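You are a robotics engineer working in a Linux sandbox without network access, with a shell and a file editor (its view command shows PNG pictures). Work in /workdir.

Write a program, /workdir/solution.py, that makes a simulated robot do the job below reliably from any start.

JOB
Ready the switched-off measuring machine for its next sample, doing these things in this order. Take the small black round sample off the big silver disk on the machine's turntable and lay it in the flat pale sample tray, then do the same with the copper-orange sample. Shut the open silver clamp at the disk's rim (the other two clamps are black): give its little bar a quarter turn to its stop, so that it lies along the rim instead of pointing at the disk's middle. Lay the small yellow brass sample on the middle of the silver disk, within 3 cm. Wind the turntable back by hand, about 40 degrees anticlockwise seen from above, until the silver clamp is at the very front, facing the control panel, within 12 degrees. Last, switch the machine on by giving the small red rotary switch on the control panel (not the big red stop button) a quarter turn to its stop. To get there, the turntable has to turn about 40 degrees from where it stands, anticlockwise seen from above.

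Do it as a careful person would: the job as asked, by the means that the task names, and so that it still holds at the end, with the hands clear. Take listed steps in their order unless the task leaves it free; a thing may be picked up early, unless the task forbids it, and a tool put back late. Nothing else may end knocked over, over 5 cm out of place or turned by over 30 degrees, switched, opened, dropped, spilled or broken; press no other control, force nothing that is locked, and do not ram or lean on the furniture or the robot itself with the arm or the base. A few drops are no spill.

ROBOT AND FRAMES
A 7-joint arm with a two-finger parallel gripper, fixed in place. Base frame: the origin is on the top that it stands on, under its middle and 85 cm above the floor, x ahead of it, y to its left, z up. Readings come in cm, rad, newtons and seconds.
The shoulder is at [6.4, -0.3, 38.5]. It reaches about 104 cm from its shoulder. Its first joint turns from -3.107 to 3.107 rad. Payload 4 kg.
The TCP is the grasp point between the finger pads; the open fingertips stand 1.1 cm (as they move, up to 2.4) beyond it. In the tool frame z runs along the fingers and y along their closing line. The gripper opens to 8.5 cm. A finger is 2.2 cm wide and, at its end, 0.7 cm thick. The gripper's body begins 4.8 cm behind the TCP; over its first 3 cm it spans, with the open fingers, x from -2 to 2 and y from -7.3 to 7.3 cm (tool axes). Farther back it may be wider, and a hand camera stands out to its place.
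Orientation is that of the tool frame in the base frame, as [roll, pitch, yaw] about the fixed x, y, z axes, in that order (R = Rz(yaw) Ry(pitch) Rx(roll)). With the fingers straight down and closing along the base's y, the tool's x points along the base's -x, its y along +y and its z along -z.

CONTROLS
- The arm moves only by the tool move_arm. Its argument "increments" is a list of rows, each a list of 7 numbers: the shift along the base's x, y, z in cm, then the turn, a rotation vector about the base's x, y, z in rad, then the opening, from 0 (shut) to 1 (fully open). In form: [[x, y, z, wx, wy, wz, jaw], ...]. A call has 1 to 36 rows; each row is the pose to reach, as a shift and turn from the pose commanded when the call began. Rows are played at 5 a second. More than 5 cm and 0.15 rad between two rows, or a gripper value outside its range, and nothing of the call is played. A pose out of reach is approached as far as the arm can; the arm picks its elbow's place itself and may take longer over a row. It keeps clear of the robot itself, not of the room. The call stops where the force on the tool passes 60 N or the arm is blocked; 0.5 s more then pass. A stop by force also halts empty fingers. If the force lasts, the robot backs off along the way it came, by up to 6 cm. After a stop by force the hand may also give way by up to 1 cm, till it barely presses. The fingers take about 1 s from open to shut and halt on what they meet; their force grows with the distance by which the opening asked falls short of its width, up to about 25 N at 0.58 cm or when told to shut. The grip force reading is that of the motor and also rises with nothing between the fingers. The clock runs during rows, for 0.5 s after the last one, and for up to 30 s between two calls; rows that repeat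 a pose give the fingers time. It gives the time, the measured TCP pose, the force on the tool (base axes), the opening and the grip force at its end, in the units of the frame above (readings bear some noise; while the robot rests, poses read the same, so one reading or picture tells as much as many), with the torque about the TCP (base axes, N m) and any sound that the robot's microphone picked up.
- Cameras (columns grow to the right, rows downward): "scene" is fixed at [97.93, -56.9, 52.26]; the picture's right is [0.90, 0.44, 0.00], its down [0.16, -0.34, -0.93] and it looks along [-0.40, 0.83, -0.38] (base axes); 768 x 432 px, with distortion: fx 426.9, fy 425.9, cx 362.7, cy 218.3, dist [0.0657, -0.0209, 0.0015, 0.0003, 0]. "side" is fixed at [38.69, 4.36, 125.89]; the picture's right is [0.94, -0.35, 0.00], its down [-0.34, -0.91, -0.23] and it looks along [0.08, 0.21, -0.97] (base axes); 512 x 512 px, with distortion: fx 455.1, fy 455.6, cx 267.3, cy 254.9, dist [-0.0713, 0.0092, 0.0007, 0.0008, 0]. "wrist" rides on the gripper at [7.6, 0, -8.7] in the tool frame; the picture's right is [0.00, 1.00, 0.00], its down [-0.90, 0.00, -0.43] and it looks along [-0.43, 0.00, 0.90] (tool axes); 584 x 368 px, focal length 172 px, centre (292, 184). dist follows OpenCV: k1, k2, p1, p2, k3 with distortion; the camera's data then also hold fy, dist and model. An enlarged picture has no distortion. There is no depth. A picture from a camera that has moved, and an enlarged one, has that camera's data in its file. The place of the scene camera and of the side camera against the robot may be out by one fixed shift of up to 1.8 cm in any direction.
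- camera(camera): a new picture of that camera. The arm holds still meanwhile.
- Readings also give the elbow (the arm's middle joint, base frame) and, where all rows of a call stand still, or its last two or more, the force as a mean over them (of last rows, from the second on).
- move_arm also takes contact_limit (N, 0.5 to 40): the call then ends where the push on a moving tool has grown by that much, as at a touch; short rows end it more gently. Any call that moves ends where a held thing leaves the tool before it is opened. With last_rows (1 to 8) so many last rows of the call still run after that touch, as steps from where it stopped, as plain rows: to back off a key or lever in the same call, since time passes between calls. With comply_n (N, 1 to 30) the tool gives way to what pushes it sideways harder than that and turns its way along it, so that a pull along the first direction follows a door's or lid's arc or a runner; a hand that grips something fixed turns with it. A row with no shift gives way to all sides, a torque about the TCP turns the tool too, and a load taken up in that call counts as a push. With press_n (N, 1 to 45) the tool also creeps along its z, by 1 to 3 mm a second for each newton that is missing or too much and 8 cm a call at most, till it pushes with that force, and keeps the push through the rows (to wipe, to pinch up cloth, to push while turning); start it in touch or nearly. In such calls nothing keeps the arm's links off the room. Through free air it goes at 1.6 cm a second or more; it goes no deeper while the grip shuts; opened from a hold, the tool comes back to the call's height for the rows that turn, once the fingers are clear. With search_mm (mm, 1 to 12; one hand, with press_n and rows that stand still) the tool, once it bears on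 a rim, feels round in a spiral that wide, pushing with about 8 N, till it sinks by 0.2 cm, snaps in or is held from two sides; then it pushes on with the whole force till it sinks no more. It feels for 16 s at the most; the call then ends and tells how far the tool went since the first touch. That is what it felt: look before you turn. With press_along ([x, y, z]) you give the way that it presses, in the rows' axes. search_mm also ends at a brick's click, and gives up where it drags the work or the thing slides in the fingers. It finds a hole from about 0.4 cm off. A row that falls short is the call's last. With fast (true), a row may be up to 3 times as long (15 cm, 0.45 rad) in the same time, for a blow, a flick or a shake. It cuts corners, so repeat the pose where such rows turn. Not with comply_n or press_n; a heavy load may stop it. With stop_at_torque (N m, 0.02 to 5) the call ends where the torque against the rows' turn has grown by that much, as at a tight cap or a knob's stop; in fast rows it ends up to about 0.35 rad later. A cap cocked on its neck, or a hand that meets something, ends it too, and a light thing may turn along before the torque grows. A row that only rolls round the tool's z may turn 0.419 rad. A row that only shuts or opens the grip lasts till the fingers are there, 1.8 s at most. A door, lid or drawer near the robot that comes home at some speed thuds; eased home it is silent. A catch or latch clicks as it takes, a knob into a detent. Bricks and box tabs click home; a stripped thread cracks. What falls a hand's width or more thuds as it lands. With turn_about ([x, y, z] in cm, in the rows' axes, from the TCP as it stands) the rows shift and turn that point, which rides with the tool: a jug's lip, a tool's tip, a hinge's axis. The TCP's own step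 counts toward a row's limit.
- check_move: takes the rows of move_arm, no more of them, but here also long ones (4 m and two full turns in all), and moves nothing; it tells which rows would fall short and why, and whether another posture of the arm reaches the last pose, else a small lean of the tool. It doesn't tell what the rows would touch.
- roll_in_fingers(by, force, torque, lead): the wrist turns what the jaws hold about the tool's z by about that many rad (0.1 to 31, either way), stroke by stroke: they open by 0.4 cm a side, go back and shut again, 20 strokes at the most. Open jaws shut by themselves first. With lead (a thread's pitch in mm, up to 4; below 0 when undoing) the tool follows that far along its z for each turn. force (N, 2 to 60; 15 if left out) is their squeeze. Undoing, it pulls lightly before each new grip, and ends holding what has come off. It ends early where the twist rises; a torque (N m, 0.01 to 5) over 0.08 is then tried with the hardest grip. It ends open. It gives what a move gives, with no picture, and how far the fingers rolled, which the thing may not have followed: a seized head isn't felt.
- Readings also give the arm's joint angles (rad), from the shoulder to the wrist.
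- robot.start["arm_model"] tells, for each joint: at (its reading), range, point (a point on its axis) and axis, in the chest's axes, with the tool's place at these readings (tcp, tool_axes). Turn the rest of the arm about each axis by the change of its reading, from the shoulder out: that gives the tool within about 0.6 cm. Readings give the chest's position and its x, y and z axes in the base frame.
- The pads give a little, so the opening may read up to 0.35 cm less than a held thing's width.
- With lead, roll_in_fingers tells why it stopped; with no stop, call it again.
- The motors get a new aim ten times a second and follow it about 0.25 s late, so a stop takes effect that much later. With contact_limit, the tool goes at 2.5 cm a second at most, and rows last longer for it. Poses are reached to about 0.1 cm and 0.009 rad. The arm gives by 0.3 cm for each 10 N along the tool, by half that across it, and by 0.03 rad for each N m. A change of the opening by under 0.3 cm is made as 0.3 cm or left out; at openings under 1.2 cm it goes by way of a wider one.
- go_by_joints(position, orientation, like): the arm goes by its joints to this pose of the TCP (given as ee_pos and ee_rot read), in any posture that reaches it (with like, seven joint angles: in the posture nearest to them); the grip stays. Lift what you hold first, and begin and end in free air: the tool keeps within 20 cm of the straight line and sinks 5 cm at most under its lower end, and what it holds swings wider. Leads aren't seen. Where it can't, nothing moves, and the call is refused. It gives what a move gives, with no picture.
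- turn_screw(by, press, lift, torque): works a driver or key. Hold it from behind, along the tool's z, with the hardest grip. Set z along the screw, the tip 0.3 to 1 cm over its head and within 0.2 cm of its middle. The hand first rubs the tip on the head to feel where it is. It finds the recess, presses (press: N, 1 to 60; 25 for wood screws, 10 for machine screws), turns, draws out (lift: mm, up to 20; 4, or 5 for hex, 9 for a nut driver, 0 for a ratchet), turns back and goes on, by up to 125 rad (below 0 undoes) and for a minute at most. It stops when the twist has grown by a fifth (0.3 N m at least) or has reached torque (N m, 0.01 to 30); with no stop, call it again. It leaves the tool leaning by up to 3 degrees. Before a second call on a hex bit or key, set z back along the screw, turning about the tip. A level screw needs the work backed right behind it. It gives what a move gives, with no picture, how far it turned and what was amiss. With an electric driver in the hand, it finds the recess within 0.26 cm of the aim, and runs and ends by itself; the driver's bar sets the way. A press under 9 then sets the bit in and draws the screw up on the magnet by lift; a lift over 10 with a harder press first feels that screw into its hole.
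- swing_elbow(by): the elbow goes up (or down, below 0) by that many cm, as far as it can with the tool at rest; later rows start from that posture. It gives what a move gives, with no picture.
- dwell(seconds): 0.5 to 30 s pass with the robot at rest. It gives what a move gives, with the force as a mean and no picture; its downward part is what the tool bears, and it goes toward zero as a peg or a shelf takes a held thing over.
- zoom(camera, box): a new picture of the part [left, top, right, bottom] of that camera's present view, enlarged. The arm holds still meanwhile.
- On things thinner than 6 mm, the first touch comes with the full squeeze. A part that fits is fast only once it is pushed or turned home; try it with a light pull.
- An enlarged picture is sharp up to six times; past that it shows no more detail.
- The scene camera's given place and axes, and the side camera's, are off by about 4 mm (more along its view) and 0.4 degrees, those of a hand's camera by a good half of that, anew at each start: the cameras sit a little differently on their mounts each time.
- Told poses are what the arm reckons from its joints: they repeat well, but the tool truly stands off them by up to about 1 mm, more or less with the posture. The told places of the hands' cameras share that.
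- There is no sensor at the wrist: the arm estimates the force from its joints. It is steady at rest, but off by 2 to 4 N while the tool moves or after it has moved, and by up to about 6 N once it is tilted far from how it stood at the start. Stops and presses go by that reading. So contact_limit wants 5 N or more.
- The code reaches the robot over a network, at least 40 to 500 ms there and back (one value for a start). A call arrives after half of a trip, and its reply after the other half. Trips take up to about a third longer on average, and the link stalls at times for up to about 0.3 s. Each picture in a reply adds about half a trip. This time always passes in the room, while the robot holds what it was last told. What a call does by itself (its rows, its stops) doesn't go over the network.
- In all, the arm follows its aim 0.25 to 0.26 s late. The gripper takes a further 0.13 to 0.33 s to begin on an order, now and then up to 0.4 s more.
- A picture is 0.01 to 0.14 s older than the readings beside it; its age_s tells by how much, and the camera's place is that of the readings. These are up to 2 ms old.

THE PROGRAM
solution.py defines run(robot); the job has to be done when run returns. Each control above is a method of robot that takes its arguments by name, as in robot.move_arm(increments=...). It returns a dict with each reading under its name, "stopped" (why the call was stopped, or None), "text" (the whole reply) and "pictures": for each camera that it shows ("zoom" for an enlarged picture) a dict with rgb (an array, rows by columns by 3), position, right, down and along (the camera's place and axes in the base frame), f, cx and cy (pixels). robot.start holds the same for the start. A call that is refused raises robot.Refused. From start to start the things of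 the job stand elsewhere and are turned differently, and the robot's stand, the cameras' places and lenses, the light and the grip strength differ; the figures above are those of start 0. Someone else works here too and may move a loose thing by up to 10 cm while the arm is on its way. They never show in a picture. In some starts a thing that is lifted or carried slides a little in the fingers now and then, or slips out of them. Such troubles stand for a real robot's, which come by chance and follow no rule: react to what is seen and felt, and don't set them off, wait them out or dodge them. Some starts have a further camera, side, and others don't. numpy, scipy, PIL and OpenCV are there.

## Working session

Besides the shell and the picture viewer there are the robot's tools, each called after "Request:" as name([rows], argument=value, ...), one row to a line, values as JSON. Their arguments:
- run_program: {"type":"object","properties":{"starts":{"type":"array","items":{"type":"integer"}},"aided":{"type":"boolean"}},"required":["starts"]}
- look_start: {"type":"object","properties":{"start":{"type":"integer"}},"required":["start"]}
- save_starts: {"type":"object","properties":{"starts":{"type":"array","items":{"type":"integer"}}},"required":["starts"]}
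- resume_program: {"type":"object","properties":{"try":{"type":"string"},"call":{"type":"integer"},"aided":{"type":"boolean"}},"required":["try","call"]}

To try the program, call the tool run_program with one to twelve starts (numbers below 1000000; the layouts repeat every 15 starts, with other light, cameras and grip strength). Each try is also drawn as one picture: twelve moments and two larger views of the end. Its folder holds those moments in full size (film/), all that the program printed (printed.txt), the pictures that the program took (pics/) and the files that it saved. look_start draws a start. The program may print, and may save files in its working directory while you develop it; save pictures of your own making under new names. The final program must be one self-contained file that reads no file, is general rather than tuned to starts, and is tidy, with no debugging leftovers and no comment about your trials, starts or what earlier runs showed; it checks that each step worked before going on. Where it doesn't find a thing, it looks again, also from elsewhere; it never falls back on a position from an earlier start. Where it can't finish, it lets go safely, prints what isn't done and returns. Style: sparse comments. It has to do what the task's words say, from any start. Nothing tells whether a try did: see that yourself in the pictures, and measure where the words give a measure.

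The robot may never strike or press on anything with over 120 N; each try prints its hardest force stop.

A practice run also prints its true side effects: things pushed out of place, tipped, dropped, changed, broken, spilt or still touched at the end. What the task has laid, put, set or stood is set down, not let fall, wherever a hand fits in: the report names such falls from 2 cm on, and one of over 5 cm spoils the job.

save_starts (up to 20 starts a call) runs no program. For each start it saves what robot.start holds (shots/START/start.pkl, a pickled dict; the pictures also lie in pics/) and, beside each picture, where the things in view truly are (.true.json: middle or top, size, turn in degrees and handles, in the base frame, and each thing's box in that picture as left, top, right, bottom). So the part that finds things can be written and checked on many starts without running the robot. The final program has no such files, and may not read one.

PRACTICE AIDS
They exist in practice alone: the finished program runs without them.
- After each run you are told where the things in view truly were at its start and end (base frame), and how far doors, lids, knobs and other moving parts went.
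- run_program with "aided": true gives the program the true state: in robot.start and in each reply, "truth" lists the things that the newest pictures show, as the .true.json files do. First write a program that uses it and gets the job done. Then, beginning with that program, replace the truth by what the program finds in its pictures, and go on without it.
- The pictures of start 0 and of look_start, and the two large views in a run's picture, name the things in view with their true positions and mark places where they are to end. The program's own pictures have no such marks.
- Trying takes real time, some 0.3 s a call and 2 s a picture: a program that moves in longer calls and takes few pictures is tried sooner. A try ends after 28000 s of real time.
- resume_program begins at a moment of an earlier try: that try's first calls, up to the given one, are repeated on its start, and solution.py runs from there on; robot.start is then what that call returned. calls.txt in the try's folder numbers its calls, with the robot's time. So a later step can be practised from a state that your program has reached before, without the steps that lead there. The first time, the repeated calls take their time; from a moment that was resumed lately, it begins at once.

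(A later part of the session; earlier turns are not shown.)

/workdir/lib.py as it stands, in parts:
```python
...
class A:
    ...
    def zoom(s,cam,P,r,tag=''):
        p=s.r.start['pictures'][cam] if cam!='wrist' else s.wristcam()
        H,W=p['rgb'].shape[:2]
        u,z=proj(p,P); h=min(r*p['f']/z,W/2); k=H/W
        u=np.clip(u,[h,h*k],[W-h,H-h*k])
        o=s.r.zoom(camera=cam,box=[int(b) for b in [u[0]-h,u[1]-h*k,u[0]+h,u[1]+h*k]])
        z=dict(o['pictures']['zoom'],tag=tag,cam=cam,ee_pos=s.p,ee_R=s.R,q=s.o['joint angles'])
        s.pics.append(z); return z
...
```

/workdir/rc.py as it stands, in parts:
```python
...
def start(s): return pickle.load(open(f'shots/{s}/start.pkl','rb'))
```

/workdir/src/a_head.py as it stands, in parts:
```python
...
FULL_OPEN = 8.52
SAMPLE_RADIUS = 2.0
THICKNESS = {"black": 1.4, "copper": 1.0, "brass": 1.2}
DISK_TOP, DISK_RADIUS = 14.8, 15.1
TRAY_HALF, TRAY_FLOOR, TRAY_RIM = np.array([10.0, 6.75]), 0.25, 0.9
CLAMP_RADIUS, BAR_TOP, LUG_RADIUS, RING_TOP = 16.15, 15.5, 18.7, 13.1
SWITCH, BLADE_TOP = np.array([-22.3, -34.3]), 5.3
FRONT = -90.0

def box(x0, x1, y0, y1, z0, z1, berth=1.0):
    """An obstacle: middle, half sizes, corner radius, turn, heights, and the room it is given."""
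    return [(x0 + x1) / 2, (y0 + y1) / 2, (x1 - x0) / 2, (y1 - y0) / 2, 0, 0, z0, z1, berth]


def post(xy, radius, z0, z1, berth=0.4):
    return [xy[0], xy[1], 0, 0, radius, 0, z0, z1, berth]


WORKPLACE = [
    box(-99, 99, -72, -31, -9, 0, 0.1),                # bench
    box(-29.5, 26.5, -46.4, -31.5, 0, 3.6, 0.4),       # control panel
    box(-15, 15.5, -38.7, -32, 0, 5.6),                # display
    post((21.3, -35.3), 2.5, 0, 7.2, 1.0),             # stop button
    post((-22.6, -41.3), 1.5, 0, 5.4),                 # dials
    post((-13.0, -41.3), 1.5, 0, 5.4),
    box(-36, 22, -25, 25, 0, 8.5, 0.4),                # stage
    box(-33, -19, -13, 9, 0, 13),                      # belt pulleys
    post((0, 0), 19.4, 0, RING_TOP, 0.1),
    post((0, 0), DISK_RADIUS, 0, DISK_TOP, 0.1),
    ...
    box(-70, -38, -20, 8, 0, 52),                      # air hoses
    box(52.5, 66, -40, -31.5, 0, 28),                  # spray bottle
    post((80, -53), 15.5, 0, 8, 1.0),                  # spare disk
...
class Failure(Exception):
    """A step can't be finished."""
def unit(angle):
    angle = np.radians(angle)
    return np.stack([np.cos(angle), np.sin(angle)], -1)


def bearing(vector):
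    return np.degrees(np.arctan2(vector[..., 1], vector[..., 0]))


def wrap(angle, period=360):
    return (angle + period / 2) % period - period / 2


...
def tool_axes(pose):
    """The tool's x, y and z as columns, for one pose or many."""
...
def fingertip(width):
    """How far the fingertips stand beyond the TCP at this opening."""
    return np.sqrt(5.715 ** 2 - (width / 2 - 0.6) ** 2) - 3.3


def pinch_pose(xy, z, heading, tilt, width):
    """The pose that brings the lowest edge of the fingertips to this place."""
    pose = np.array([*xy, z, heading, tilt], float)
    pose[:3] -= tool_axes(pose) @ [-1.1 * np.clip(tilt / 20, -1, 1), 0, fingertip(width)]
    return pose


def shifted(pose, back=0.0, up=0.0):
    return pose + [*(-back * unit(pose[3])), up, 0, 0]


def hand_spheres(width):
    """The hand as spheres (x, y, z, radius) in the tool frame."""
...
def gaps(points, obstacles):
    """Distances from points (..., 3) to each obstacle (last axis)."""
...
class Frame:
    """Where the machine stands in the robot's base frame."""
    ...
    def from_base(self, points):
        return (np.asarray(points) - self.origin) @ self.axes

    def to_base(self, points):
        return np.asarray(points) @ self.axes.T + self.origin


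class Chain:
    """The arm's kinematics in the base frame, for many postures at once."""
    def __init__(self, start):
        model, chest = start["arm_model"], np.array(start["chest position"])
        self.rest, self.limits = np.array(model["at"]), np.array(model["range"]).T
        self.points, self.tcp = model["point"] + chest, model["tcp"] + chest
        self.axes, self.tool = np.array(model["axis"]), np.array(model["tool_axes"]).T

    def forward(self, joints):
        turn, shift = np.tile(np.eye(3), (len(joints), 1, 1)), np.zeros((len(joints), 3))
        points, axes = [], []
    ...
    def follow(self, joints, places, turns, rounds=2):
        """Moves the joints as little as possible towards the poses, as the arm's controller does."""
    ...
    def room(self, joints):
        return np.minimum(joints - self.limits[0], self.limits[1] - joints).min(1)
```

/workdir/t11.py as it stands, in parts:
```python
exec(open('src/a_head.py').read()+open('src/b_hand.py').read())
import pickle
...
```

Request:
resume_program(try="006_start0", call=48, aided=true)

```text
start 0: the program ran to its end; ended at 115 s after 44 calls; force stops 0; side effects: none; picture: runs/011_start0/film.png
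truly, at the start (base frame, cm): graphite sample middle [41.8, 60.0, 15.5], turned 0.0 degrees; sample tray middle [77.8, 8.1, 0.5], turned 94.0 degrees; copper sample middle [37.3, 48.7, 15.3], turned 80.0 degrees; front disk clamp middle [30.9, 48.1, 15.2], turned to 90.0 degrees (shut 0.0, open 90.0); brass sample middle [93.5, 0.8, 0.6], turned -24.0 degrees; middle of the circular disk top [41.8, 60.0, 14.8], turned -40.0 degrees; turntable middle [41.8, 60.0, 11.2], turned to -40.0 degrees (shut 0.0, open 360.0); mains switch middle [19.5, 25.7, 4.0], turned to 0.0 degrees (shut 0.0, open 90.0); black trigger lead middle [25.5, 63.0, 59.9]; arm head middle [22.0, 65.3, 44.2], slid to 0.0 (shut 0.0, open 7.2); grey probe lead middle [24.9, 64.1, 63.9]; black sensor lead middle [50.0, 58.0, 38.5]; grey shutter lead middle [24.8, 65.4, 63.2]; black filter lead middle [50.6, 59.2, 39.1]; second belt pulley middle [19.4, 49.8, 11.3], turned to 358.1 degrees (shut 0.0, open 360.0); blue air hose middle [-1.4, 49.7, 19.7]
truly, at the end (base frame, cm): graphite sample middle [41.9, 60.0, 15.5], turned 42.0 degrees; sample tray middle [77.8, 8.1, 0.5], turned 94.0 degrees; copper sample middle [46.2, 48.6, 15.3], turned 122.0 degrees; front disk clamp middle [41.9, 43.8, 15.2], turned to 0.0 degrees (shut 0.0, open 90.0); brass sample middle [93.5, 0.8, 0.6], turned -24.0 degrees; middle of the circular disk top [41.9, 60.0, 14.8], turned 2.0 degrees; turntable middle [41.9, 60.0, 11.2], turned to 2.3 degrees (shut 0.0, open 360.0); mains switch middle [19.5, 25.7, 4.0], turned to 0.0 degrees (shut 0.0, open 90.0); circular disk middle [41.9, 60.0, 14.6], turned 2.0 degrees; stage middle [38.7, 57.1, 7.3], slid to -0.13 (shut 0.0, open 6.0); sensor drum middle [56.0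, 59.7, 29.1], turned to 0.0 degrees (shut 0.0, open 10.0); black sensor lead middle [50.0, 58.0, 38.5]; second belt pulley middle [19.5, 49.8, 11.3], turned to -20.4 degrees (shut 0.0, open 360.0); black filter lead middle [50.6, 59.2, 39.1]; jog up key middle [38.6, 19.3, 3.5], slid to -0.0 (shut 0.0, open 0.2); jog right key middle [42.2, 17.2, 3.5], slid to -0.0 (shut 0.0, open 0.2)
truly, parts that move: front disk clamp turns from 0 (shut) to 90 (open) degrees: 90 at the start, -0 to 90 on the way, 0 at the end; turntable turns from 0 (shut) to 360 (open) degrees: -40 at the start, -40 to 2.3 on the way, 2.3 at the end; mains switch turns from 0 (shut) to 90 (open) degrees: 0 at the start, 0 to 0 on the way, 0 at the end; arm head slides from 0 (shut) to 72 (open) mm: 0 at the start, 0 to 0 on the way, 0 at the end; second belt pulley turns from 0 (shut) to 360 (open) degrees: 358.1 at the start, -20.4 to 358.4 on the way, -20.4 at the end; stage slides from 0 (shut) to 60 (open) mm: 0 at the start, -1.3 to 0 on the way, -1.3 at the end; first belt pulley turns from 0 (shut) to 360 (open) degrees: -332.1 at the start, -332.1 to -206.5 on the way, -206.5 at the end; third belt pulley turns from 0 (shut) to 360 (open) degrees: -358.4 at the start, -358.4 to -323.6 on the way, -323.6 at the end
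 1.52  -2.53   1.08  -0.47] q [0.848, 0.679, -0.108, 1.969, -0.04, 0.162, 0.171]
{'turntable': -28.5}
wind got -120.7 lead 3.0 r 18.82 None [ -5.7  -17.94  14.61  64.42  19.73] w 8.57 F [-35.1, 20.2, -2.1] tau [ 20.5    3.86 -21.95   5.12  -2.7    2.42  -0.44] q [0.754, 0.693, -0.18, 1.95, -0.003, 0.182, 0.246]
{'turntable': -24.9}
wind got -117.1 lead 3.1 r 18.77 None [ -4.53 -18.22  14.58  68.5   19.51] w 8.57 F [-36.9, 18.9, -1.5] tau [ 21.2    5.06 -22.26   7.67  -3.08   3.34  -0.29] q [0.668, 0.712, -0.246, 1.916, 0.031, 0.22, 0.326]
{'turntable': -21.3}
wind got -113.4 lead 3.2 r 18.80 None [ -3.31 -18.51  14.53  71.97  19.34] w 8.57 F [-38.4, 16.7, 0.7] tau [ 21.2    5.4  -21.92   9.93  -3.68   4.27  -0.37] q [0.592, 0.735, -0.304, 1.876, 0.061, 0.265, 0.401]
{'turntable': -17.4}
wind got -109.6 lead 3.2 r 18.80 None [ -2.06 -18.69  14.53  75.65  18.95] w 8.57 F [-39.7, 12.5, 2.7] tau [ 20.33   5.67 -20.6   12.46  -4.25   5.38  -0.41] q [0.527, 0.763, -0.354, 1.826, 0.089, 0.326, 0.476]
{'turntable': -13.7}
wind got -105.7 lead 3.3 r 18.77 None [ -0.84 -18.75  14.52  79.72  18.84] w 8.57 F [-42.5, 9.0, 4.3] tau [ 20.42   6.39 -19.94  15.5   -4.76   6.94  -0.38] q [0.473, 0.791, -0.4, 1.775, 0.117, 0.382, 0.553]
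{'turntable': -10.0}
wind got -102.0 lead 3.4 r 18.81 None [  0.46 -18.8   14.5   83.2   18.74] w 8.57 F [-42.3, 2.7, 6.6] tau [ 18.3    6.11 -17.51  17.45  -4.91   8.22  -0.26] q [0.424, 0.824, -0.442, 1.716, 0.134, 0.447, 0.627]
{'turntable': -6.1}
wind got -98.0 lead 3.4 r 18.76 None [  1.5  -18.7   14.43  87.04  18.59] w 8.57 F [-42.3, 4.9, 7.8] tau [ 19.14   5.54 -18.07  16.99  -5.8    7.91  -0.28] q [0.386, 0.86, -0.48, 1.651, 0.152, 0.52, 0.7]
{'turntable': -3.0}
wind got -94.9 lead 3.7 r 18.79 None [  2.7  -18.59  14.4   90.34  18.09] w 8.57 F [-42.3, 4.1, 6.0] tau [ 18.87   6.53 -16.88  17.79  -6.26   8.25  -0.31] q [0.365, 0.894, -0.504, 1.581, 0.169, 0.595, 0.761]
{'turntable': 0.6}
wind got -91.2 lead 3.8 r 18.79 stopped in row 3: the arm was blocked (hand on something outside); the commanded pose is now the measured one [  3.21 -18.51  14.38  92.28  18.  ] w 8.52 F [-0.7, -0.5, -1.1] tau [ 0.29  0.89 -0.06  0.85 -0.02  0.39  0.13] q [0.351, 0.915, -0.524, 1.539, 0.176, 0.642, 0.798]
{'turntable': 2.3}
rel None [  1.82 -18.69  14.84  88.97  20.  ] w 8.52 F [0.2, -0.7, -0.8] tau [-0.25  0.54  0.31  0.39  0.04  0.21  0.03] q [0.396, 0.829, -0.466, 1.71, 0.19, 0.428, 0.707]
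{'front disk clamp': 0.0, 'turntable': 2.3, 'stage': -0.13}
```

```bash
cd /workdir && grep -v "^{" runs/011_start0/printed.txt | head -14 | cut -c1-250
```

```text
above None [-11.1  -15.08  18.82  47.43  20.23] w 8.52 F [-2.8, -0.2, 0.3] tau [ 1.18 -0.26 -1.18  0.31 -0.19  0.15 -0.03] q [1.316, 0.585, 0.264, 1.962, -0.161, 0.274, -0.143]
down None [-10.99 -15.23  14.74  47.42  19.88] w 8.52 F [0.2, -0.8, -0.3] tau [-0.1   0.23  0.04  0.36  0.12  0.14  0.13] q [1.251, 0.67, 0.194, 1.986, -0.183, 0.161, -0.119]
wind got -132.5 lead -1.0 r 18.75 None [-10.47 -15.55  14.79  49.25  19.71] w 8.52 F [-1.5, 1.4, -0.5] tau [ 1.1   0.14 -1.15 -0.17 -0.02  0.04  0.09] q [1.22, 0.667, 0.173, 1.984, -0.162, 0.164, -0.087]
wind got -132.5 lead -0.4 r 18.82 None [-10.27 -15.77  14.72  49.4   19.82] w 8.52 F [-4.6, 5.4, -2.8] tau [ 3.34  0.51 -3.59 -1.02 -0.38 -0.3  -0.05] q [1.204, 0.667, 0.162, 1.99, -0.159, 0.155, -0.079]
wind got -132.5 lead 0.3 r 18.80 None [-10.25 -15.76  14.7   49.67  19.77] w 8.52 F [-11.8, 11.6, -4.0] tau [ 8.05  0.41 -8.66 -2.03 -0.89 -0.38 -0.13] q [1.187, 0.667, 0.147, 1.991, -0.157, 0.152, -0.07]
wind got -132.5 lead 0.9 r 18.76 None [-10.21 -15.74  14.68  50.07  19.89] w 8.57 F [-16.8, 18.5, -5.4] tau [ 11.93   0.11 -12.77  -3.85  -1.33  -0.98  -0.24] q [1.171, 0.665, 0.131, 1.993, -0.155, 0.145, -0.059]
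wind got -132.4 lead 1.6 r 18.75 None [-10.18 -15.74  14.66  50.38  20.  ] w 8.57 F [-23.0, 25.3, -6.8] tau [ 16.3   -0.04 -17.47  -5.27  -1.8   -1.34  -0.36] q [1.157, 0.665, 0.119, 1.995, -0.154, 0.14, -0.052]
wind got -132.3 lead 2.2 r 18.72 None [-10.13 -15.74  14.63  50.64  20.12] w 8.57 F [-29.4, 31.1, -7.4] tau [ 20.52  -0.25 -22.01  -6.22  -2.19  -1.48  -0.44] q [1.141, 0.665, 0.103, 1.997, -0.15, 0.136, -0.045]
wind got -132.2 lead 2.8 r 18.88 None [ -9.69 -16.2   14.64  51.    20.01] w 8.57 F [-29.0, 30.3, -7.0] tau [ 20.24   0.02 -21.81  -5.49  -2.11  -1.19  -0.41] q [1.108, 0.663, 0.082, 2.0, -0.143, 0.133, -0.026]
wind got -130.3 lead 2.8 r 18.85 None [ -9.14 -16.49  14.67  52.85  19.83] w 8.57 F [-30.9, 29.3, -6.3] tau [ 20.93   0.68 -22.48  -3.83  -2.07  -0.5   -0.29] q [1.063, 0.663, 0.051, 1.997, -0.124, 0.138, 0.009]
wind got -128.4 lead 2.9 r 18.84 None [ -7.97 -17.07  14.64  56.97  19.83] w 8.57 F [-31.6, 26.5, -4.5] tau [ 20.57   1.25 -22.36  -1.41  -2.28   0.04  -0.47] q [0.956, 0.667, -0.028, 1.99, -0.079, 0.14, 0.091]
wind got -124.5 lead 2.9 r 18.82 None [ -6.83 -17.54  14.62  60.71  19.5 ] w 8.57 F [-33.2, 25.6, -4.9] tau [ 21.09   3.22 -22.6    1.52  -2.53   1.08  -0.47] q [0.848, 0.679, -0.108, 1.969, -0.04, 0.162, 0.171]
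wind got -120.7 lead 3.0 r 18.82 None [ -5.7  -17.94  14.61  64.42  19.73] w 8.57 F [-35.1, 20.2, -2.1] tau [ 20.5    3.86 -21.95   5.12  -2.7    2.42  -0.44] q [0.754, 0.693, -0.18, 1.95, -0.003, 0.182, 0.246]
wind got -117.1 lead 3.1 r 18.77 None [ -4.53 -18.22  14.58  68.5   19.51] w 8.57 F [-36.9, 18.9, -1.5] tau [ 21.2    5.06 -22.26   7.67  -3.08   3.34  -0.29] q [0.668, 0.712, -0.246, 1.916, 0.031, 0.22, 0.326]
```

View /workdir/runs/011_start0/film.png

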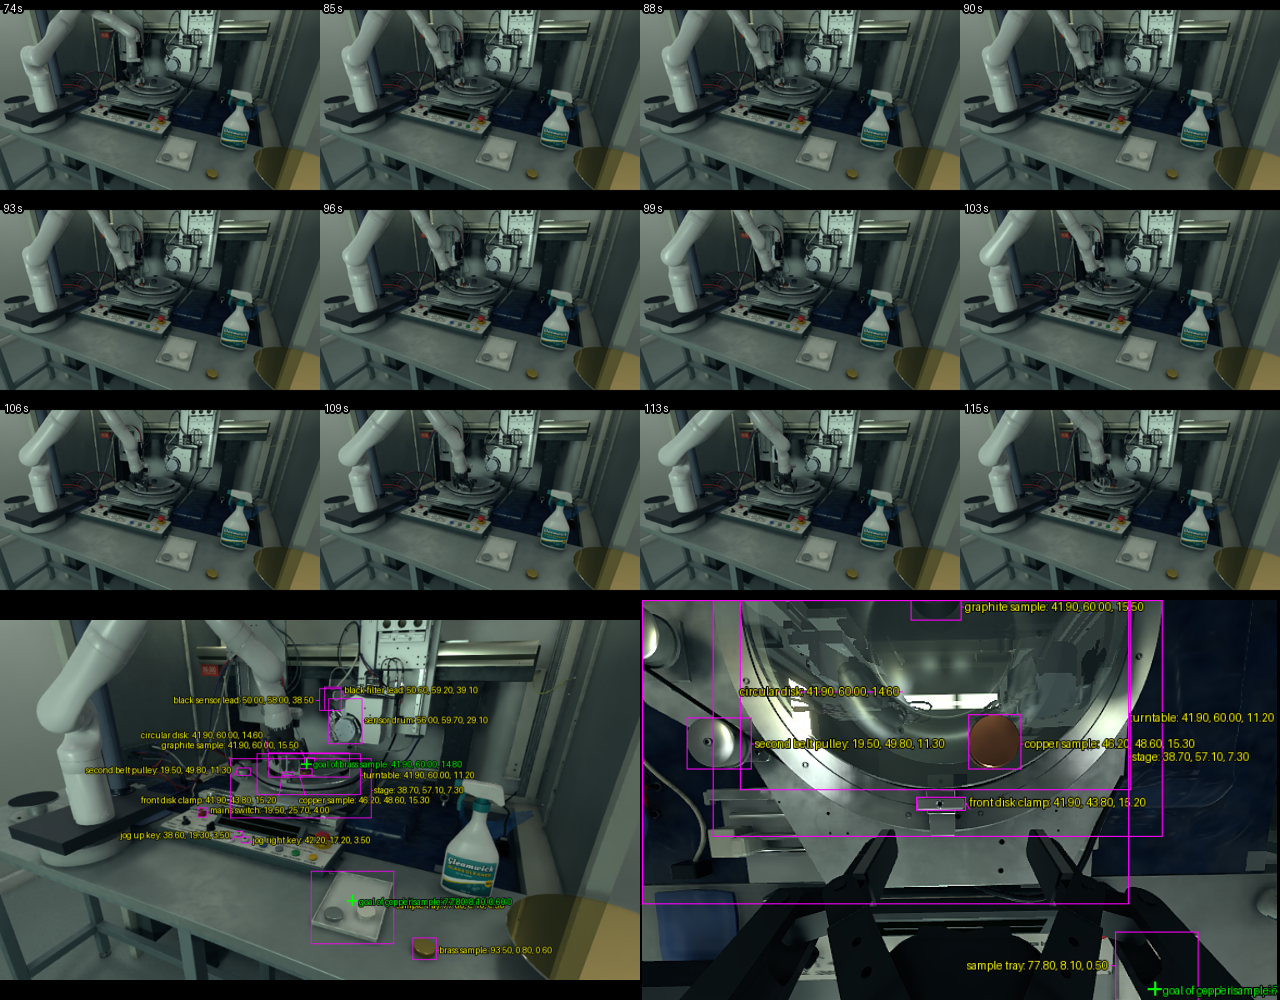

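```bash
cd /workdir && python3 - <<'E'
s=open('src/a_head.py').read()
s=s.replace("box(-36, 22, -25, 25, 0, 8.5, 0.4),                # stage","box(-36, 22, -25, 25, 0, STAGE_TOP, 0.1),          # stage")
s=s.replace("CLAMP_RADIUS, BAR_TOP, LUG_RADIUS, RING_TOP = 16.15, 15.5, 18.7, 13.1","RING_TOP, RING_RADIUS, STAGE_TOP = 13.1, 19.4, 9.1\nCLAMP_RADIUS, BAR_TOP, LUG_WIDTH = 16.15, 15.5, 2.3")
s=s.replace("post((0, 0), 19.4, 0, RING_TOP, 0.1)","post((0, 0), RING_RADIUS, 0, RING_TOP, 0.1)")
open('src/a_head.py','w').write(s)
E
cat > src/b_hand.py <<'E'


def along(routes, step=2.5, turn=7.0):
    """Poses at short steps along routes (..., waypoints, 5), without the first."""
    legs = []
    for a, b in itertools.pairwise(np.moveaxis(np.asarray(routes, float), -2, 0)):
        change = b - a
        size = max(np.linalg.norm(change[..., :3], axis=-1).max() / step,
                   np.linalg.norm(change[..., 3:], axis=-1).max() / turn)
        legs.append(np.linspace(a, b, int(size) + 2)[1:])
    return np.concatenate(legs)


def crowding(points, radii, obstacles):
    """A cost for spheres (..., n, 3) coming near the obstacles; it passes HIT where they touch."""
    clearance = (gaps(points, obstacles) - radii[:, None].astype(np.float32)).min(-2)
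    berth = np.array(obstacles)[:, -1]
    return (np.exp(-clearance.clip(0) / berth) + HIT * (clearance < 0) * (1 - clearance)).sum(-1)


def hand_crowding(poses, width, obstacles, loaded=False):
    spheres = hand_spheres(width)
    axes = tool_axes(poses)
    points, radii = poses[..., None, :3] + spheres[:, :3] @ np.swapaxes(axes, -1, -2), spheres[:, 3]
    if loaded:
        middle = poses[..., :3] + axes @ [-1.1, 0, fingertip(2 * SAMPLE_RADIUS)]
        rim = np.column_stack([(SAMPLE_RADIUS - 0.4) * unit(np.arange(0, 360, 36)), np.full(10, 0.45)])
        points, radii = np.concatenate([points, middle[..., None, :] + rim], -2), np.append(radii, [0.4] * 10)
    return crowding(points, radii, obstacles)


class Hand:
    """Moves the arm in the machine's frame, rehearsing routes against the obstacles first."""

    def __init__(self, robot):
        self.robot, self.state = robot, robot.start
        self.chain, self.frame = Chain(robot.start), Frame()
        self.opening = FULL_OPEN

    @property
    def width(self):
        return self.state["grip_width"]

    @property
    def loaded(self):
        return self.opening == 0 and abs(self.width - 2 * SAMPLE_RADIUS) < 0.5

    @property
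    def joints(self):
        return np.array(self.state["joint angles"])

    @property
    def turn(self):
        return Rotation.from_euler("xyz", self.state["ee_rot"]).as_matrix()

    @property
    def pose(self):
        place, axes = self.frame.from_base(self.state["ee_pos"]), self.frame.axes.T @ self.turn
        roughly = self.outward(place) + np.degrees(self.joints[6]) / 2
        heading = roughly + wrap(bearing(axes[:, 1]) + 90 - roughly)
        return np.array([*place, heading, np.degrees(np.arctan2(axes[:2, 2] @ unit(heading), -axes[2, 2]))])

    def outward(self, place):
        """The heading that points from the shoulder to this place."""
        return bearing(np.asarray(place)[..., :2] - self.frame.from_base(self.chain.points[0])[:2])

    def in_base(self, poses):
        return self.frame.to_base(poses[..., :3]), self.frame.axes @ tool_axes(poses)

    def move(self, *route, step=4.0, turn=7.5, rest=0, aim=None, **options):
        """Goes straight through the poses; tells why it was stopped, if it was.

        An arm that pushes lags behind the pose it was last given, which then has to be passed as aim.
        """
        poses = along([self.pose if aim is None else aim, *route], step, turn)
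        poses = np.vstack([poses, np.tile(poses[-1], (rest, 1))])
        for part in np.array_split(poses, -(-len(poses) // 36)):
            here, facing = (self.state["ee_pos"], self.turn) if aim is None else self.in_base(aim)
            places, turns = self.in_base(part)
            rows = np.column_stack([places - here, Rotation.from_matrix(turns @ facing.T).as_rotvec(),
                                    np.full(len(part), self.opening / FULL_OPEN)])
            self.state = self.robot.move_arm(increments=rows.tolist(), **options)
            if self.state["stopped"]:
                break
        return self.state["stopped"]

    def grip(self, opening):
        self.opening = opening
        self.state = self.robot.move_arm(increments=[[0, 0, 0, 0, 0, 0, opening / FULL_OPEN]] * 3)
        return self.width

    def arm_cost(self, routes, obstacles):
        """What the routes cost the arm: nearness to obstacles and to joint limits, and poses out of reach."""
        joints, cost = np.tile(self.joints, (len(routes), 1)), np.zeros(len(routes))
        share = np.linspace(0, 1, 7)[:, None]
        for poses in along(routes, 4.0, 9.0):
            joints, points, error = self.chain.follow(joints, *self.in_base(poses), rounds=3)
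            elbow, wrist = points[:, None, 3], points[:, None, 5]
            forearm = self.frame.from_base(elbow + share * (wrist - elbow))
            strain = np.exp(-self.chain.room(joints) / 0.12) + np.exp((0.3 - np.abs(joints[:, 3])) / 0.12)
            cost = np.maximum(cost, crowding(forearm, np.full(7, 5.5), obstacles) + strain + HIT * (error > 0.01))
        return cost

    def choose(self, routes, obstacles, width, loaded, bias=0.0):
        """The best of the routes, which all begin at the present pose, or None if none is free."""
        routes = np.asarray(routes, float)
        cost = bias + hand_crowding(routes[:, -1], width, obstacles, loaded)
        short = np.argsort(cost)[:150]
        crowded = np.array([hand_crowding(poses, width, obstacles, loaded) for poses in along(routes[short], 2.0)])
        allowed = hand_crowding(routes[0, 0], width, obstacles, loaded)
        excess = (crowded - allowed * (allowed > HIT)).max(0)
        cost = cost[short] + excess + crowded.mean(0) + self.arm_cost(routes[short], obstacles)
        return routes[short[cost.argmin()]] if cost.min() < HIT else None

    def travel(self, goal, obstacles, **options):
        """Goes to the pose by a free route; tells whether it got there."""
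        here, routes = self.pose, []
        for back, up, away, above in itertools.product((0, 6, 14), (0, 4, 10), (0, 8), (0, 8)):
            routes.append([here, shifted(here, back, up), shifted(goal, away, above), goal])
        length = np.linalg.norm(np.diff(np.array(routes)[..., :3], axis=1), axis=2).sum(1)
        route = self.choose(routes, obstacles, self.width, self.loaded, 0.01 * length)
        return route is not None and not self.move(*route[1:], rest=1, **options)

    def untwist(self):
        """Brings the elbow up and the wrist straight, with the tool where it is."""
        if abs(self.joints[2]) < 0.7 and abs(self.joints[4]) < 1.6:
            return
        pose = self.pose
        outward = self.outward(pose)
        like = [-np.radians(wrap(outward + self.frame.place[2])), 0.6, 0, 1.8, 0, 0.7 - np.radians(pose[4]),
                np.radians(pose[3] - outward)]
        try:
            self.state = self.robot.go_by_joints(position=self.state["ee_pos"], orientation=self.state["ee_rot"],
                                                 like=[float(angle) for angle in like])
        except self.robot.Refused:
            self.state = self.robot.swing_elbow(by=20)
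E
sed -i 's/^FRONT = -90.0/FRONT = -90.0\nHIT = 100.0/' src/a_head.py
python3 - <<'E'
import pickle,numpy as np
P=pickle.load(open('/workdir/runs/004_start0/pics.pkl','rb'))
for i in (15,18,20,22):
    p=P[i]; print({k:(v.shape if k=='rgb' else v) for k,v in p.items()})
s=pickle.load(open('/workdir/shots/0/start.pkl','rb'))
print(s.keys()); print({k:(v.shape if k=='rgb' else v) for k,v in s['pictures']['wrist'].items()}); print({k:(v.shape if k=='rgb' else v) for k,v in s['pictures']['scene'].items()}); print(s['arm_model'])
E
```

```text
{'position': array([32.85, 49.34, 33.17]), 'right': array([ 0.7346, -0.6785,  0.0042]), 'down': array([-0.6542, -0.7066,  0.2698]), 'along': array([-0.1801, -0.2009, -0.9629]), 'f': 746.2, 'cx': 311.5, 'cy': 290.0, 'age_s': 0.023, 'rgb': (368, 584, 3), 'tag': 'clamp', 'cam': 'wrist', 'ee_pos': array([28.89, 45.1 , 23.24]), 'ee_R': array([[ 0.66770408,  0.73480204,  0.11931982],
       [ 0.7242511 , -0.67827239,  0.12412459],
       [ 0.17213834,  0.00353902, -0.98506643]]), 'q': [1.346, 0.555, 0.316, 1.752, -0.182, 0.696, -0.133]}
{'position': array([41.73, 52.  , 39.37]), 'right': array([ 1.    ,  0.0028, -0.0017]), 'down': array([ 0.0026, -0.9969, -0.0777]), 'along': array([-0.0019,  0.0777, -0.9969]), 'f': 172.5, 'cx': 292.0, 'cy': 184.0, 'age_s': 0.029, 'rgb': (368, 584, 3), 'tag': '', 'cam': 'wrist', 'ee_pos': array([41.78, 49.97, 27.96]), 'ee_R': array([[-0.00190799,  0.99999455, -0.00269525],
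       [ 0.86582262,  0.00300055,  0.50034207],
       [ 0.50034743, -0.00137896, -0.86582362]]), 'q': [0.155, 0.956, -1.199, 1.55, 0.852, 0.763, 0.122]}
{'position': array([41.73, 23.87, 31.93]), 'right': array([1.0e+00, 2.8e-03, 7.0e-04]), 'down': array([ 0.0024, -0.9617,  0.2744]), 'along': array([ 0.0014, -0.2744, -0.9617]), 'f': 172.5, 'cx': 292.0, 'cy': 184.0, 'age_s': 0.037, 'rgb': (368, 584, 3), 'tag': '', 'cam': 'wrist', 'ee_pos': array([41.8 , 18.  , 21.97]), 'ee_R': array([[-3.15909791e-03,  9.99995002e-01, -1.25184795e-04],
       [ 9.86082818e-01,  3.13595672e-03,  1.66225276e-01],
       [ 1.66224838e-01,  4.01679346e-04, -9.86087796e-01]]), 'q': [-0.431, 0.838, -1.253, 1.979, 0.869, 0.913, 0.353]}
{'position': array([19.37, 29.16, 21.82]), 'right': array([1.0e+00, 4.0e-04, 2.7e-03]), 'down': array([-8.000e-04, -9.025e-01,  4.309e-01]), 'along': array([ 0.0027, -0.4309, -0.9025]), 'f': 738.1, 'cx': 287.7, 'cy': 368.0, 'age_s': 0.03, 'rgb': (368, 584, 3), 'tag': 'switch', 'cam': 'wrist', 'ee_pos': array([19.48, 21.73, 13.01]), 'ee_R': array([[-2.03673204e-04,  9.99993526e-01,  3.59264579e-03],
       [ 9.99999979e-01,  2.03671889e-04,  7.31725692e-07],
       [-2.16840434e-19,  3.59264586e-03, -9.99993546e-01]]), 'q': [0.478, 0.66, -0.735, 2.454, 1.225, 0.456, -0.716]}
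dict_keys(['stopped', 'text', 'clock', 'ee_pos', 'ee_rot', 'wrist_force', 'wrist_torque', 'grip_width', 'gripper_force', 'joint angles', 'elbow', 'chest position', 'chest axes', 'pictures', 'arm_model'])
{'position': array([17.19, 28.16, 56.17]), 'right': array([-1.e-04,  1.e+00, -4.e-04]), 'down': array([9.027e-01, 2.000e-04, 4.302e-01]), 'along': array([ 4.302e-01, -3.000e-04, -9.027e-01]), 'f': 172.5, 'cx': 292.0, 'cy': 184.0, 'age_s': 0.025, 'rgb': (368, 584, 3)}
{'position': array([ 97.93, -56.9 ,  52.26]), 'right': array([0.9001, 0.4356, 0.    ]), 'down': array([ 0.1645, -0.34  , -0.9259]), 'along': array([-0.4033,  0.8335, -0.3777]), 'f': 426.9, 'cx': 362.7, 'cy': 218.3, 'fy': 425.9, 'dist': array([ 0.0657, -0.0209,  0.0015,  0.0003,  0.    ]), 'model': 'radial', 'age_s': 0.044, 'rgb': (432, 768, 3)}
{'at': [0.97948, 0.06196, -0.00105, 1.57725, 0.0, 1.5022, 2.16142], 'range': [[-3.05433, 3.05433], [-2.19911, 2.19911], [-3.05433, 3.05433], [0.03491, 2.53073], [-3.05433, 3.05433], [-2.04204, 2.04204], [-3.05433, 3.05433]], 'point': [[6.0, 0.0, -12.83], [6.45, -0.3, 0.0], [7.7, 0.43, 21.0], [7.9, 1.86, 42.0], [18.94, 19.49, 40.58], [24.81, 28.28, 39.85], [24.8, 28.29, 23.11]], 'axis': [[0.0, 0.0, 1.0], [-0.8302, 0.5575, 0.0], [-0.0345, -0.0513, -0.9981], [-0.8308, 0.5566, 0.0001], [-0.5553, -0.8288, 0.0683], [-0.8308, 0.5566, 0.0], [-0.0002, -0.0002, 1.0]], 'slides': [False, False, False, False, False, False, False], 'tcp': [24.8, 28.3, 8.9], 'tool_axes': [[-1.0, -0.0004, -0.0002], [-0.0004, 1.0, 0.0002], [0.0002, 0.0002, -1.0]]}
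```

```bash
cd /workdir && ls runs/011_start0/pics | head -5; ls runs/005_start2/pics | head -8; du -sh runs; df -h . | tail -1
sed -i 's/like = \[-np.radians(wrap(outward/like = [np.radians(wrap(outward/' src/b_hand.py
python3 - <<'E'
s=open('src/b_hand.py').read()
s=s.replace('''        cost = bias + hand_crowding(routes[:, -1], width, obstacles, loaded)
''','''        wrists = routes[:, -1, :3] - self.chain.hand_length * tool_axes(routes[:, -1])[..., 2]
        stretch = np.linalg.norm(self.frame.to_base(wrists) - self.chain.points[1], axis=1) - self.chain.reach
        cost = bias + np.exp(stretch.clip(max=9) + 2) + hand_crowding(routes[:, -1], width, obstacles, loaded)
''')
open('src/b_hand.py','w').write(s)
s=open('src/a_head.py').read()
s=s.replace('''np.array(model["tool_axes"]).T
''','''np.array(model["tool_axes"]).T
        links = np.linalg.norm(np.diff([*self.points[1::2], self.tcp], axis=0), axis=1)
        self.reach, self.hand_length = links[0] + links[1], links[2]
''')
open('src/a_head.py','w').write(s)
E
cat > src/d_job.py <<'E'


class Job:
    """The steps of the job, and what has been seen so far."""

    def __init__(self, robot):
        self.hand = Hand(robot)
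        self.eye = Eye(robot, self.hand)
        self.clamp = FRONT - 40
        self.tray, self.in_tray = None, []
        self.samples = {}

    def obstacles(self, without=None):
        things = [post(CLAMP_RADIUS * unit(self.clamp + turn), 2.1, 0, BAR_TOP + 0.2, 0.3) for turn in CLAMP_SPACING]
        spots = [spot for kind, spot in self.samples.items() if kind != without]
        if self.tray:
            spots += list(self.tray.to_base(np.reshape(self.in_tray, (-1, 3))))
            for side in (*np.eye(2), *-np.eye(2)):
                middle = self.tray.to_base([*(side * (TRAY_HALF - 0.2)), 0])
                half = np.where(side, 0.2, TRAY_HALF)
                things.append([*middle[:2], *half, 0, self.tray.place[2], 0, TRAY_RIM, 0.35])
        return WORKPLACE + things + [post(spot, SAMPLE_RADIUS, 0, spot[2] + 1.4) for spot in spots]

    def go(self, pose):
        """Moves through free air. A held sample may slip out on the way; anything else that stops it is tried round."""
        for _ in range(3):
            loaded = self.hand.loaded
            if self.hand.travel(np.array(pose, float), self.obstacles()) or loaded != self.hand.loaded:
                return
            self.hand.move(shifted(self.hand.pose, 2, 1), contact_limit=15)
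        raise Failure("the way is blocked")

    def view_pose(self, place, ahead, height, tilt):
        heading = self.hand.outward(place)
        return np.array([*(place[:2] - ahead * unit(heading)), height, heading, tilt])

    def pick(self, kind):
        """Takes the sample from where it was seen; tells whether it is in the hand."""
        hand = self.hand
        hand.grip(GRASP_OPENING)
        for _ in range(3):
            spot = self.samples[kind]
            route = self.plan_pinch([spot], GRASP_TILTS, self.obstacles(kind), GRASP_OPENING)
            if route is None:
                raise Failure(f"the {kind} sample can't be reached")
            if hand.move(route[1], rest=1) or not self.see_sample(kind, near=spot):
                return False
            if np.linalg.norm(self.samples[kind] - spot) < 0.7:
                break
        hover, above, grasp = route[1:] + [*(self.samples[kind] - spot), 0, 0]
        if not (hand.move(above, step=1.0, contact_limit=12) or hand.move(grasp, step=0.3, rest=1, contact_limit=8)):
            hand.grip(0)
        if not hand.loaded:
            hand.grip(GRASP_OPENING)
        hand.move(above, hover, step=1.2)
        return hand.loaded

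    def plan_pinch(self, spots, tilts, obstacles, width, bias=None):
        """A route (here, hover, just above, there) that brings the fingertips to one of the spots."""
        here, routes, costs = self.hand.pose, [], []
        exits = EXITS if len(spots) == 1 else EXITS[:1]
        for spot, spot_cost in zip(spots, np.zeros(len(spots)) if bias is None else bias):
            outward = self.hand.outward(spot)
            for turn, tilt, (rank, (lift, back, up)) in itertools.product(range(-80, 101, 10), tilts, enumerate(exits)):
                pose = pinch_pose(spot[:2], spot[2] + 0.15, outward + turn, tilt, 2 * SAMPLE_RADIUS)
                routes.append([here, shifted(pose, back, up), shifted(pose, 0, lift), pose])
                costs.append(spot_cost + 0.3 * (turn / 90) ** 2 + 0.02 * abs(tilt - tilts[0]) + 0.1 * rank)
        return self.hand.choose(routes, obstacles, width, True, np.array(costs))

    def set_down(self, kind, route, floor):
        """Lowers the held sample from the route's hover till it rests, and lets go."""
        hand = self.hand
        hover, above, there = route[1:]
        if hand.move(above, step=1.5, contact_limit=12) or not hand.loaded:
            hand.move(hover, step=1.5)
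            return
        hand.move(shifted(there, 0, -0.5), step=0.15, contact_limit=6)
        self.samples[kind] = self.held_spot(floor)
        hand.grip(RELEASE_OPENING)
        hand.move(shifted(hand.pose, 0, above[2] - there[2]), hover, step=1.2)

    def held_spot(self, floor):
        pose = self.hand.pose
        return np.array([*(pose[:3] + tool_axes(pose) @ [-1.1, 0, fingertip(2 * SAMPLE_RADIUS)])[:2], floor])

    def lay_in_tray(self, kind):
        hand = self.hand
        tilt = hand.pose[4]
        if hand.pose[1] > -25:
            self.go([*DISK_VIEWS[0][:4], tilt] - np.array([0, 2, 5, 10, 0]))
        for _ in range(4):
            if hand.loaded:
                self.go(self.view_pose(self.tray.origin, 18, 14, tilt))
            if not hand.loaded:
                return
            self.find_tray()
            grid = np.array(list(itertools.product(np.arange(-7, 7.1), np.arange(-4, 4.1), [TRAY_FLOOR])))
            spots, obstacles = self.tray.to_base(grid), self.obstacles(kind)
            free = gaps(spots + [0, 0, 0.5], obstacles[len(WORKPLACE):]).min(1) > SAMPLE_RADIUS + 0.4
            route = self.plan_pinch(spots[free], [tilt], obstacles, RELEASE_OPENING,
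                                    0.04 * np.linalg.norm(grid[free, :2], axis=1)) if free.any() else None
            if route is None:
                raise Failure("there is no room in the tray")
            hand.move(route[1], rest=1)
            if hand.loaded and self.tray_in_place():
                self.set_down(kind, route, TRAY_FLOOR)
                if not hand.loaded:
                    return
        raise Failure(f"the {kind} sample can't be laid in the tray")

    def lay_on_disk(self, kind):
        hand = self.hand
        tilt = hand.pose[4]
        self.go([*DISK_VIEWS[0][:4], tilt] - np.array([0, 2, 5, 10, 0]))
        for _ in range(3):
            if not hand.loaded:
                return
            route = self.plan_pinch([np.array([0, 0, DISK_TOP])], [tilt], self.obstacles(kind), RELEASE_OPENING)
            if route is None:
                break
            if not hand.move(route[1], rest=1):
                self.set_down(kind, route, DISK_TOP)
        if hand.loaded:
            raise Failure(f"the {kind} sample can't be laid on the disk")

    def lies_in_tray(self, spot):
        return bool(np.all(np.abs(self.tray.from_base(spot)[:2]) < TRAY_HALF - SAMPLE_RADIUS + 0.1))

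    def transfer(self, kind, lay, arrived):
        """Moves a sample until it is seen lying where it belongs."""
        for attempt in range(8):
            self.find_sample(kind)
            if arrived(self.samples[kind]):
                return
            if attempt < 7 and self.pick(kind):
                lay(kind)
        raise Failure(f"the {kind} sample isn't in its place")

    def twist(self, xy, tip_height, headings, tilts, opening):
        """Pinches a bar from above and turns it clockwise to its stop."""
        hand = self.hand

        def pose(heading, tilt):
            tip = tool_axes([0, 0, 0, heading, tilt])[:, 2] * fingertip(1.0)
            return np.array([*([*xy, tip_height] - tip), heading, tilt])

        first = pose(headings[0], tilts[0])
        hand.grip(opening)
        self.go(shifted(first, 0, 3))
        if not hand.move(first, step=0.3, rest=1, contact_limit=8) and 0.5 < hand.grip(0) < 1.6:
            arc = [pose(*angles) for angles in np.linspace((headings[0], tilts[0]), (headings[1] - 4, tilts[1]), 30)]
            hand.move(*arc, rest=1, stop_at_torque=0.9)
        hand.grip(opening)
        hand.move(shifted(hand.pose, 0, 4), step=1.0)

    def shut_clamp(self):
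        for attempt in range(4):
            bar = self.find_clamp()
            if bar < 6:
                return
            if attempt < 3:
                shut = self.clamp + 90
                self.twist(CLAMP_RADIUS * unit(self.clamp), BAR_TOP - 0.45, (shut + bar, shut), (7 * bar / 90, 0), 2.6)
        raise Failure("the silver clamp isn't shut")

    def push_turntable(self, tilt):
        """Pushes the silver clamp's lug round to the front with one finger of the open hand."""
        hand = self.hand

        def pose(angle, lead):
            xy = RING_RADIUS * unit(angle) + (lead + (FULL_OPEN - LUG_WIDTH) / 2) * unit(angle + 90)
            return pinch_pose(xy, RING_TOP + 0.3, angle + 180, tilt, FULL_OPEN)

        hand.grip(FULL_OPEN)
        aim, reached = pose(self.clamp, -1.2), self.clamp
        self.go(shifted(aim, 0, 4))
        stopped = hand.move(aim, step=0.4, rest=1, contact_limit=8)
        for _ in range(30):
            reached = max(self.clamp, bearing(hand.pose) - bearing(pose(0, 0)))
            if stopped or reached > FRONT - 2:
                break
            lead = (aim - pose(reached, 0))[:2] @ unit(reached + 90)
            moving = reached > self.clamp + 1.5
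            goal = pose(min(reached + (4 if moving or lead < 1.5 else 2), FRONT), lead)
            stopped, aim = hand.move(goal, step=0.3, aim=aim), goal
        hand.move(pose(reached, -1.2), step=1.0, aim=None if stopped else aim)
        hand.move(shifted(hand.pose, 0, 4), step=1.0)
        self.clamp = reached

    def wind_turntable(self):
        for tilt in (20, 26, 14, 20, None):
            self.find_clamp()
            if abs(self.clamp - FRONT) < 7:
                return
            if tilt is None or self.clamp > FRONT:
                raise Failure("the silver clamp isn't at the front")
            self.push_turntable(tilt)

    def switch_on(self):
        for attempt in range(4):
            place, blade = self.find_switch()
            if blade < 8:
                return
            if attempt < 3:
                self.twist(place, BLADE_TOP - 1.4, (SWITCH_ON + blade, SWITCH_ON), (0, 0), 2.8)
        raise Failure("the machine isn't switched on")
E
python3 - <<'E'
s=open('/workdir/src/a_head.py').read()
s=s.replace("SWITCH, BLADE_TOP = np.array([-22.3, -34.3]), 5.3","CLAMP_SPACING = (0, 123.5, 240.5)\nSWITCH, BLADE_TOP, SWITCH_ON = np.array([-22.3, -34.3]), 5.3, 45.0")
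s=s.replace("HIT = 100.0\n","""HIT = 100.0

GRASP_OPENING, RELEASE_OPENING, GRASP_TILTS = 5.8, 5.0, (45, 52, 60)
EXITS = [(2.5, 6, 6), (1.3, 9, 3), (0.6, 9, 1.5), (0.6, 14, 2)]  # straight up, then back and up
DISK_VIEWS = [(0, -20, 27, 90, 35), (-5, -22, 25, 75, 35), (5, -21, 24, 100, 40)]
BENCH_VIEWS = [(4, -55, 25, 5, 35), (26, -55, 24, 5, 40)]
PANEL_VIEWS = [(0, -44, 22, 80, 25), (12, -53, 13, 70, 45), (0, -44, 14, 0, 45)]
""")
open('/workdir/src/a_head.py','w').write(s)
E
cat > aided.py <<'E'

import pickle, time, traceback
np.set_printoptions(precision=2,suppress=True,linewidth=200)
NAMES={'black':'graphite sample','copper':'copper sample','brass':'brass sample'}
class Spy:
    def __init__(s,robot): s.r=robot; s.start=robot.start; s.Refused=robot.Refused; s.T={}; s.log=[]; s.tag=''; s.job=None; s.see(robot.start,'start')
    def see(s,o,name):
        for t in o.get('truth',[]):
            old=s.T.get(t['name'])
            if old and 'centre' in t and t['name'] in (*NAMES.values(),'sample tray','alumina sample','steel sample','spray bottle') and np.linalg.norm(np.subtract(old['centre'],t['centre']))>.3:
                print('   moved',t['name'],old['centre'],'->',t['centre'],'tilt',t.get('tilt'),s.tag)
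            s.T[t['name']]=t
    def __getattr__(s,name):
        def call(**k):
            o=getattr(s.r,name)(**k); s.see(o,name)
            if o.get('stopped'): print('   STOP',s.tag,name,o['stopped'][:110],o.get('ee_pos'),o.get('grip_width'),o.get('clock'))
            for l in o['text'].split('\n'):
                if 'sound' in l or 'heard' in l: print('   SOUND',l,o.get('clock'))
            for cam,p in (o.get('pictures') or {}).items():
                q=dict(p); q['rgb']=cv2.imencode('.png',p['rgb'])[1]; h=s.job.hand
                s.log.append(dict(pic=q,tag=s.tag,cam=k.get('camera'),truth=dict(s.T),seen=[t['name'] for t in o.get('truth',[])],state={a:b for a,b in h.state.items() if a not in('pictures','truth','text')},frame=h.frame.place,opening=h.opening))
            return o
        return call
class Eye:
    def __init__(s,robot,hand): s.robot=robot; s.hand=hand
    def shot(s,tag,mid,half):
        h=s.hand; s.robot.tag=tag
        axes=h.frame.axes.T@h.turn; pos=h.pose[:3]+axes@[7.6,0,-8.7]; C=axes@np.array([[0,1,0],[-.9027,0,-.4302],[-.4302,0,.9027]]).T
        X=(np.column_stack([half*unit(np.arange(0,360,15)),np.zeros(24)])+mid-pos)@C; uv=X[:,:2]/X[:,2:].clip(1)*172.5+[292,184]
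        a,b=uv.min(0).clip(0,[574,358]),uv.max(0).clip(10,[584,368])
        s.robot.zoom(camera='wrist',box=[int(v) for v in (*a,*b)])
class Aided(Job):
    def true(s,name): return s.hand.frame.from_base(s.hand.robot.T[name]['centre'])
    def spot(s,kind): return s.true(NAMES[kind])-[0,0,THICKNESS[kind]/2]
    def locate(s):
        r=s.hand.robot; T=r.T; c=T['turntable']['centre']; w=T['mains switch']['centre']
        s.hand.frame=Frame(c[0],c[1],round((bearing(np.array(w)-c)-bearing(SWITCH))/5)*5)
        for i,v in enumerate(PANEL_VIEWS):
            s.go(v)
            if i==0: s.hand.untwist(); print('q',s.hand.joints)
            s.eye.shot('panel%d'%i,[0,-39,3],27) if i==0 else s.eye.shot('panel%d'%i,[14,-41,3],11)
        for i,v in enumerate(BENCH_VIEWS):
            s.go(v); s.eye.shot('bench%d'%i,[22+i*22,-55,0],24)
        s.tray_truth(); s.samples['brass']=s.spot('brass')
        for i,v in list(enumerate(DISK_VIEWS))[::-1]:
            s.go(v); s.eye.shot('disk%d'%i,[0,0,15],18)
        s.clamp=bearing(s.true('front disk clamp'))
        for k in ('black','copper'): s.samples[k]=s.spot(k)
    def tray_truth(s):
        T=s.hand.robot.T; s.tray=Frame(*s.true('sample tray')[:2],T['sample tray']['yaw']-s.hand.frame.place[2])
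        s.in_tray=[s.tray.from_base([*s.true(n)[:2],TRAY_FLOOR]) for n in ('alumina sample','steel sample') if n in T]
    def find_tray(s): s.eye.shot('tray',s.tray.origin,20); s.tray_truth()
    def tray_in_place(s):
        s.eye.shot('traycheck',s.tray.origin,14); return np.linalg.norm(s.true('sample tray')[:2]-s.tray.origin[:2])<.6
    def see_sample(s,kind,near):
        s.eye.shot('near '+kind,near,7); s.samples[kind]=s.spot(kind); return True
    def find_sample(s,kind):
        h=s.hand; near=s.samples[kind]
        if np.linalg.norm(h.pose[:3]-near)>16 or h.opening==0:
            h.grip(GRASP_OPENING)
            if h.pose[1]<-25 and near[2]>10 or h.pose[1]>-25 and near[2]<10: s.go(DISK_VIEWS[0]); h.untwist()
            s.go(DISK_VIEWS[0] if near[2]>10 else s.view_pose(near,10,18,45))
        s.eye.shot('find '+kind,near if near[2]<10 else [0,0,15],14 if near[2]<10 else 18); s.hand.robot.camera(camera='scene') if NAMES[kind] not in s.hand.robot.log[-1]['seen'] else 0
        s.samples[kind]=s.spot(kind); print('find',kind,s.samples[kind],'tray',s.tray.from_base(s.samples[kind]),'q',h.joints,h.state['clock'])
    def find_clamp(s):
        h=s.hand; s.go([*(21*unit(s.clamp)),22,s.clamp+180,20]); h.untwist()
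        s.eye.shot('clamp',[*(16*unit(s.clamp)),15],7); s.clamp=bearing(s.true('front disk clamp')); b=h.robot.T['front disk clamp']['now']
        print('clamp',s.clamp,b,'q',h.joints,h.state['clock']); return b
    def find_switch(s):
        h=s.hand; s.go([*(SWITCH-[0,5]),13,90,5]); s.eye.shot('switch',[*SWITCH,4],4); s.eye.shot('display',[0,-35,4],20)
        b=90-h.robot.T['mains switch']['now']; print('switch',b,'q',h.joints,h.state['clock']); return SWITCH,b
    def plan_pinch(s,*a,**k):
        t=time.time(); r=super().plan_pinch(*a,**k); print('  plan',None if r is None else (r[3],r[1]-r[3]),'%.1fs'%(time.time()-t)); return r
def run(robot):
    spy=Spy(robot); j=spy.job=Aided(spy)
    try:
        j.locate()
        for k in ('black','copper'): j.transfer(k,j.lay_in_tray,j.lies_in_tray)
        j.shut_clamp()
        j.transfer('brass',j.lay_on_disk,lambda p: np.linalg.norm(p[:2])<2 and p[2]>14)
        j.wind_turntable(); j.switch_on(); j.go(PANEL_VIEWS[0]); print('DONE')
    except Exception: traceback.print_exc(file=__import__('sys').stdout)
    pickle.dump(spy.log,open('log.pkl','wb'))
E
cat src/a_head.py src/b_hand.py src/d_job.py aided.py > solution.py; python3 -c "import solution"
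```

```text
068_scene.json
068_scene.png
070_scene.json
070_scene.png
072_scene.json
000_scene.json
000_scene.png
000_side.json
000_side.png
000_wrist.json
000_wrist.png
002_zoom.json
002_zoom.png
189M	runs
/dev/vda        252G  1.7G   80G   3% /
```

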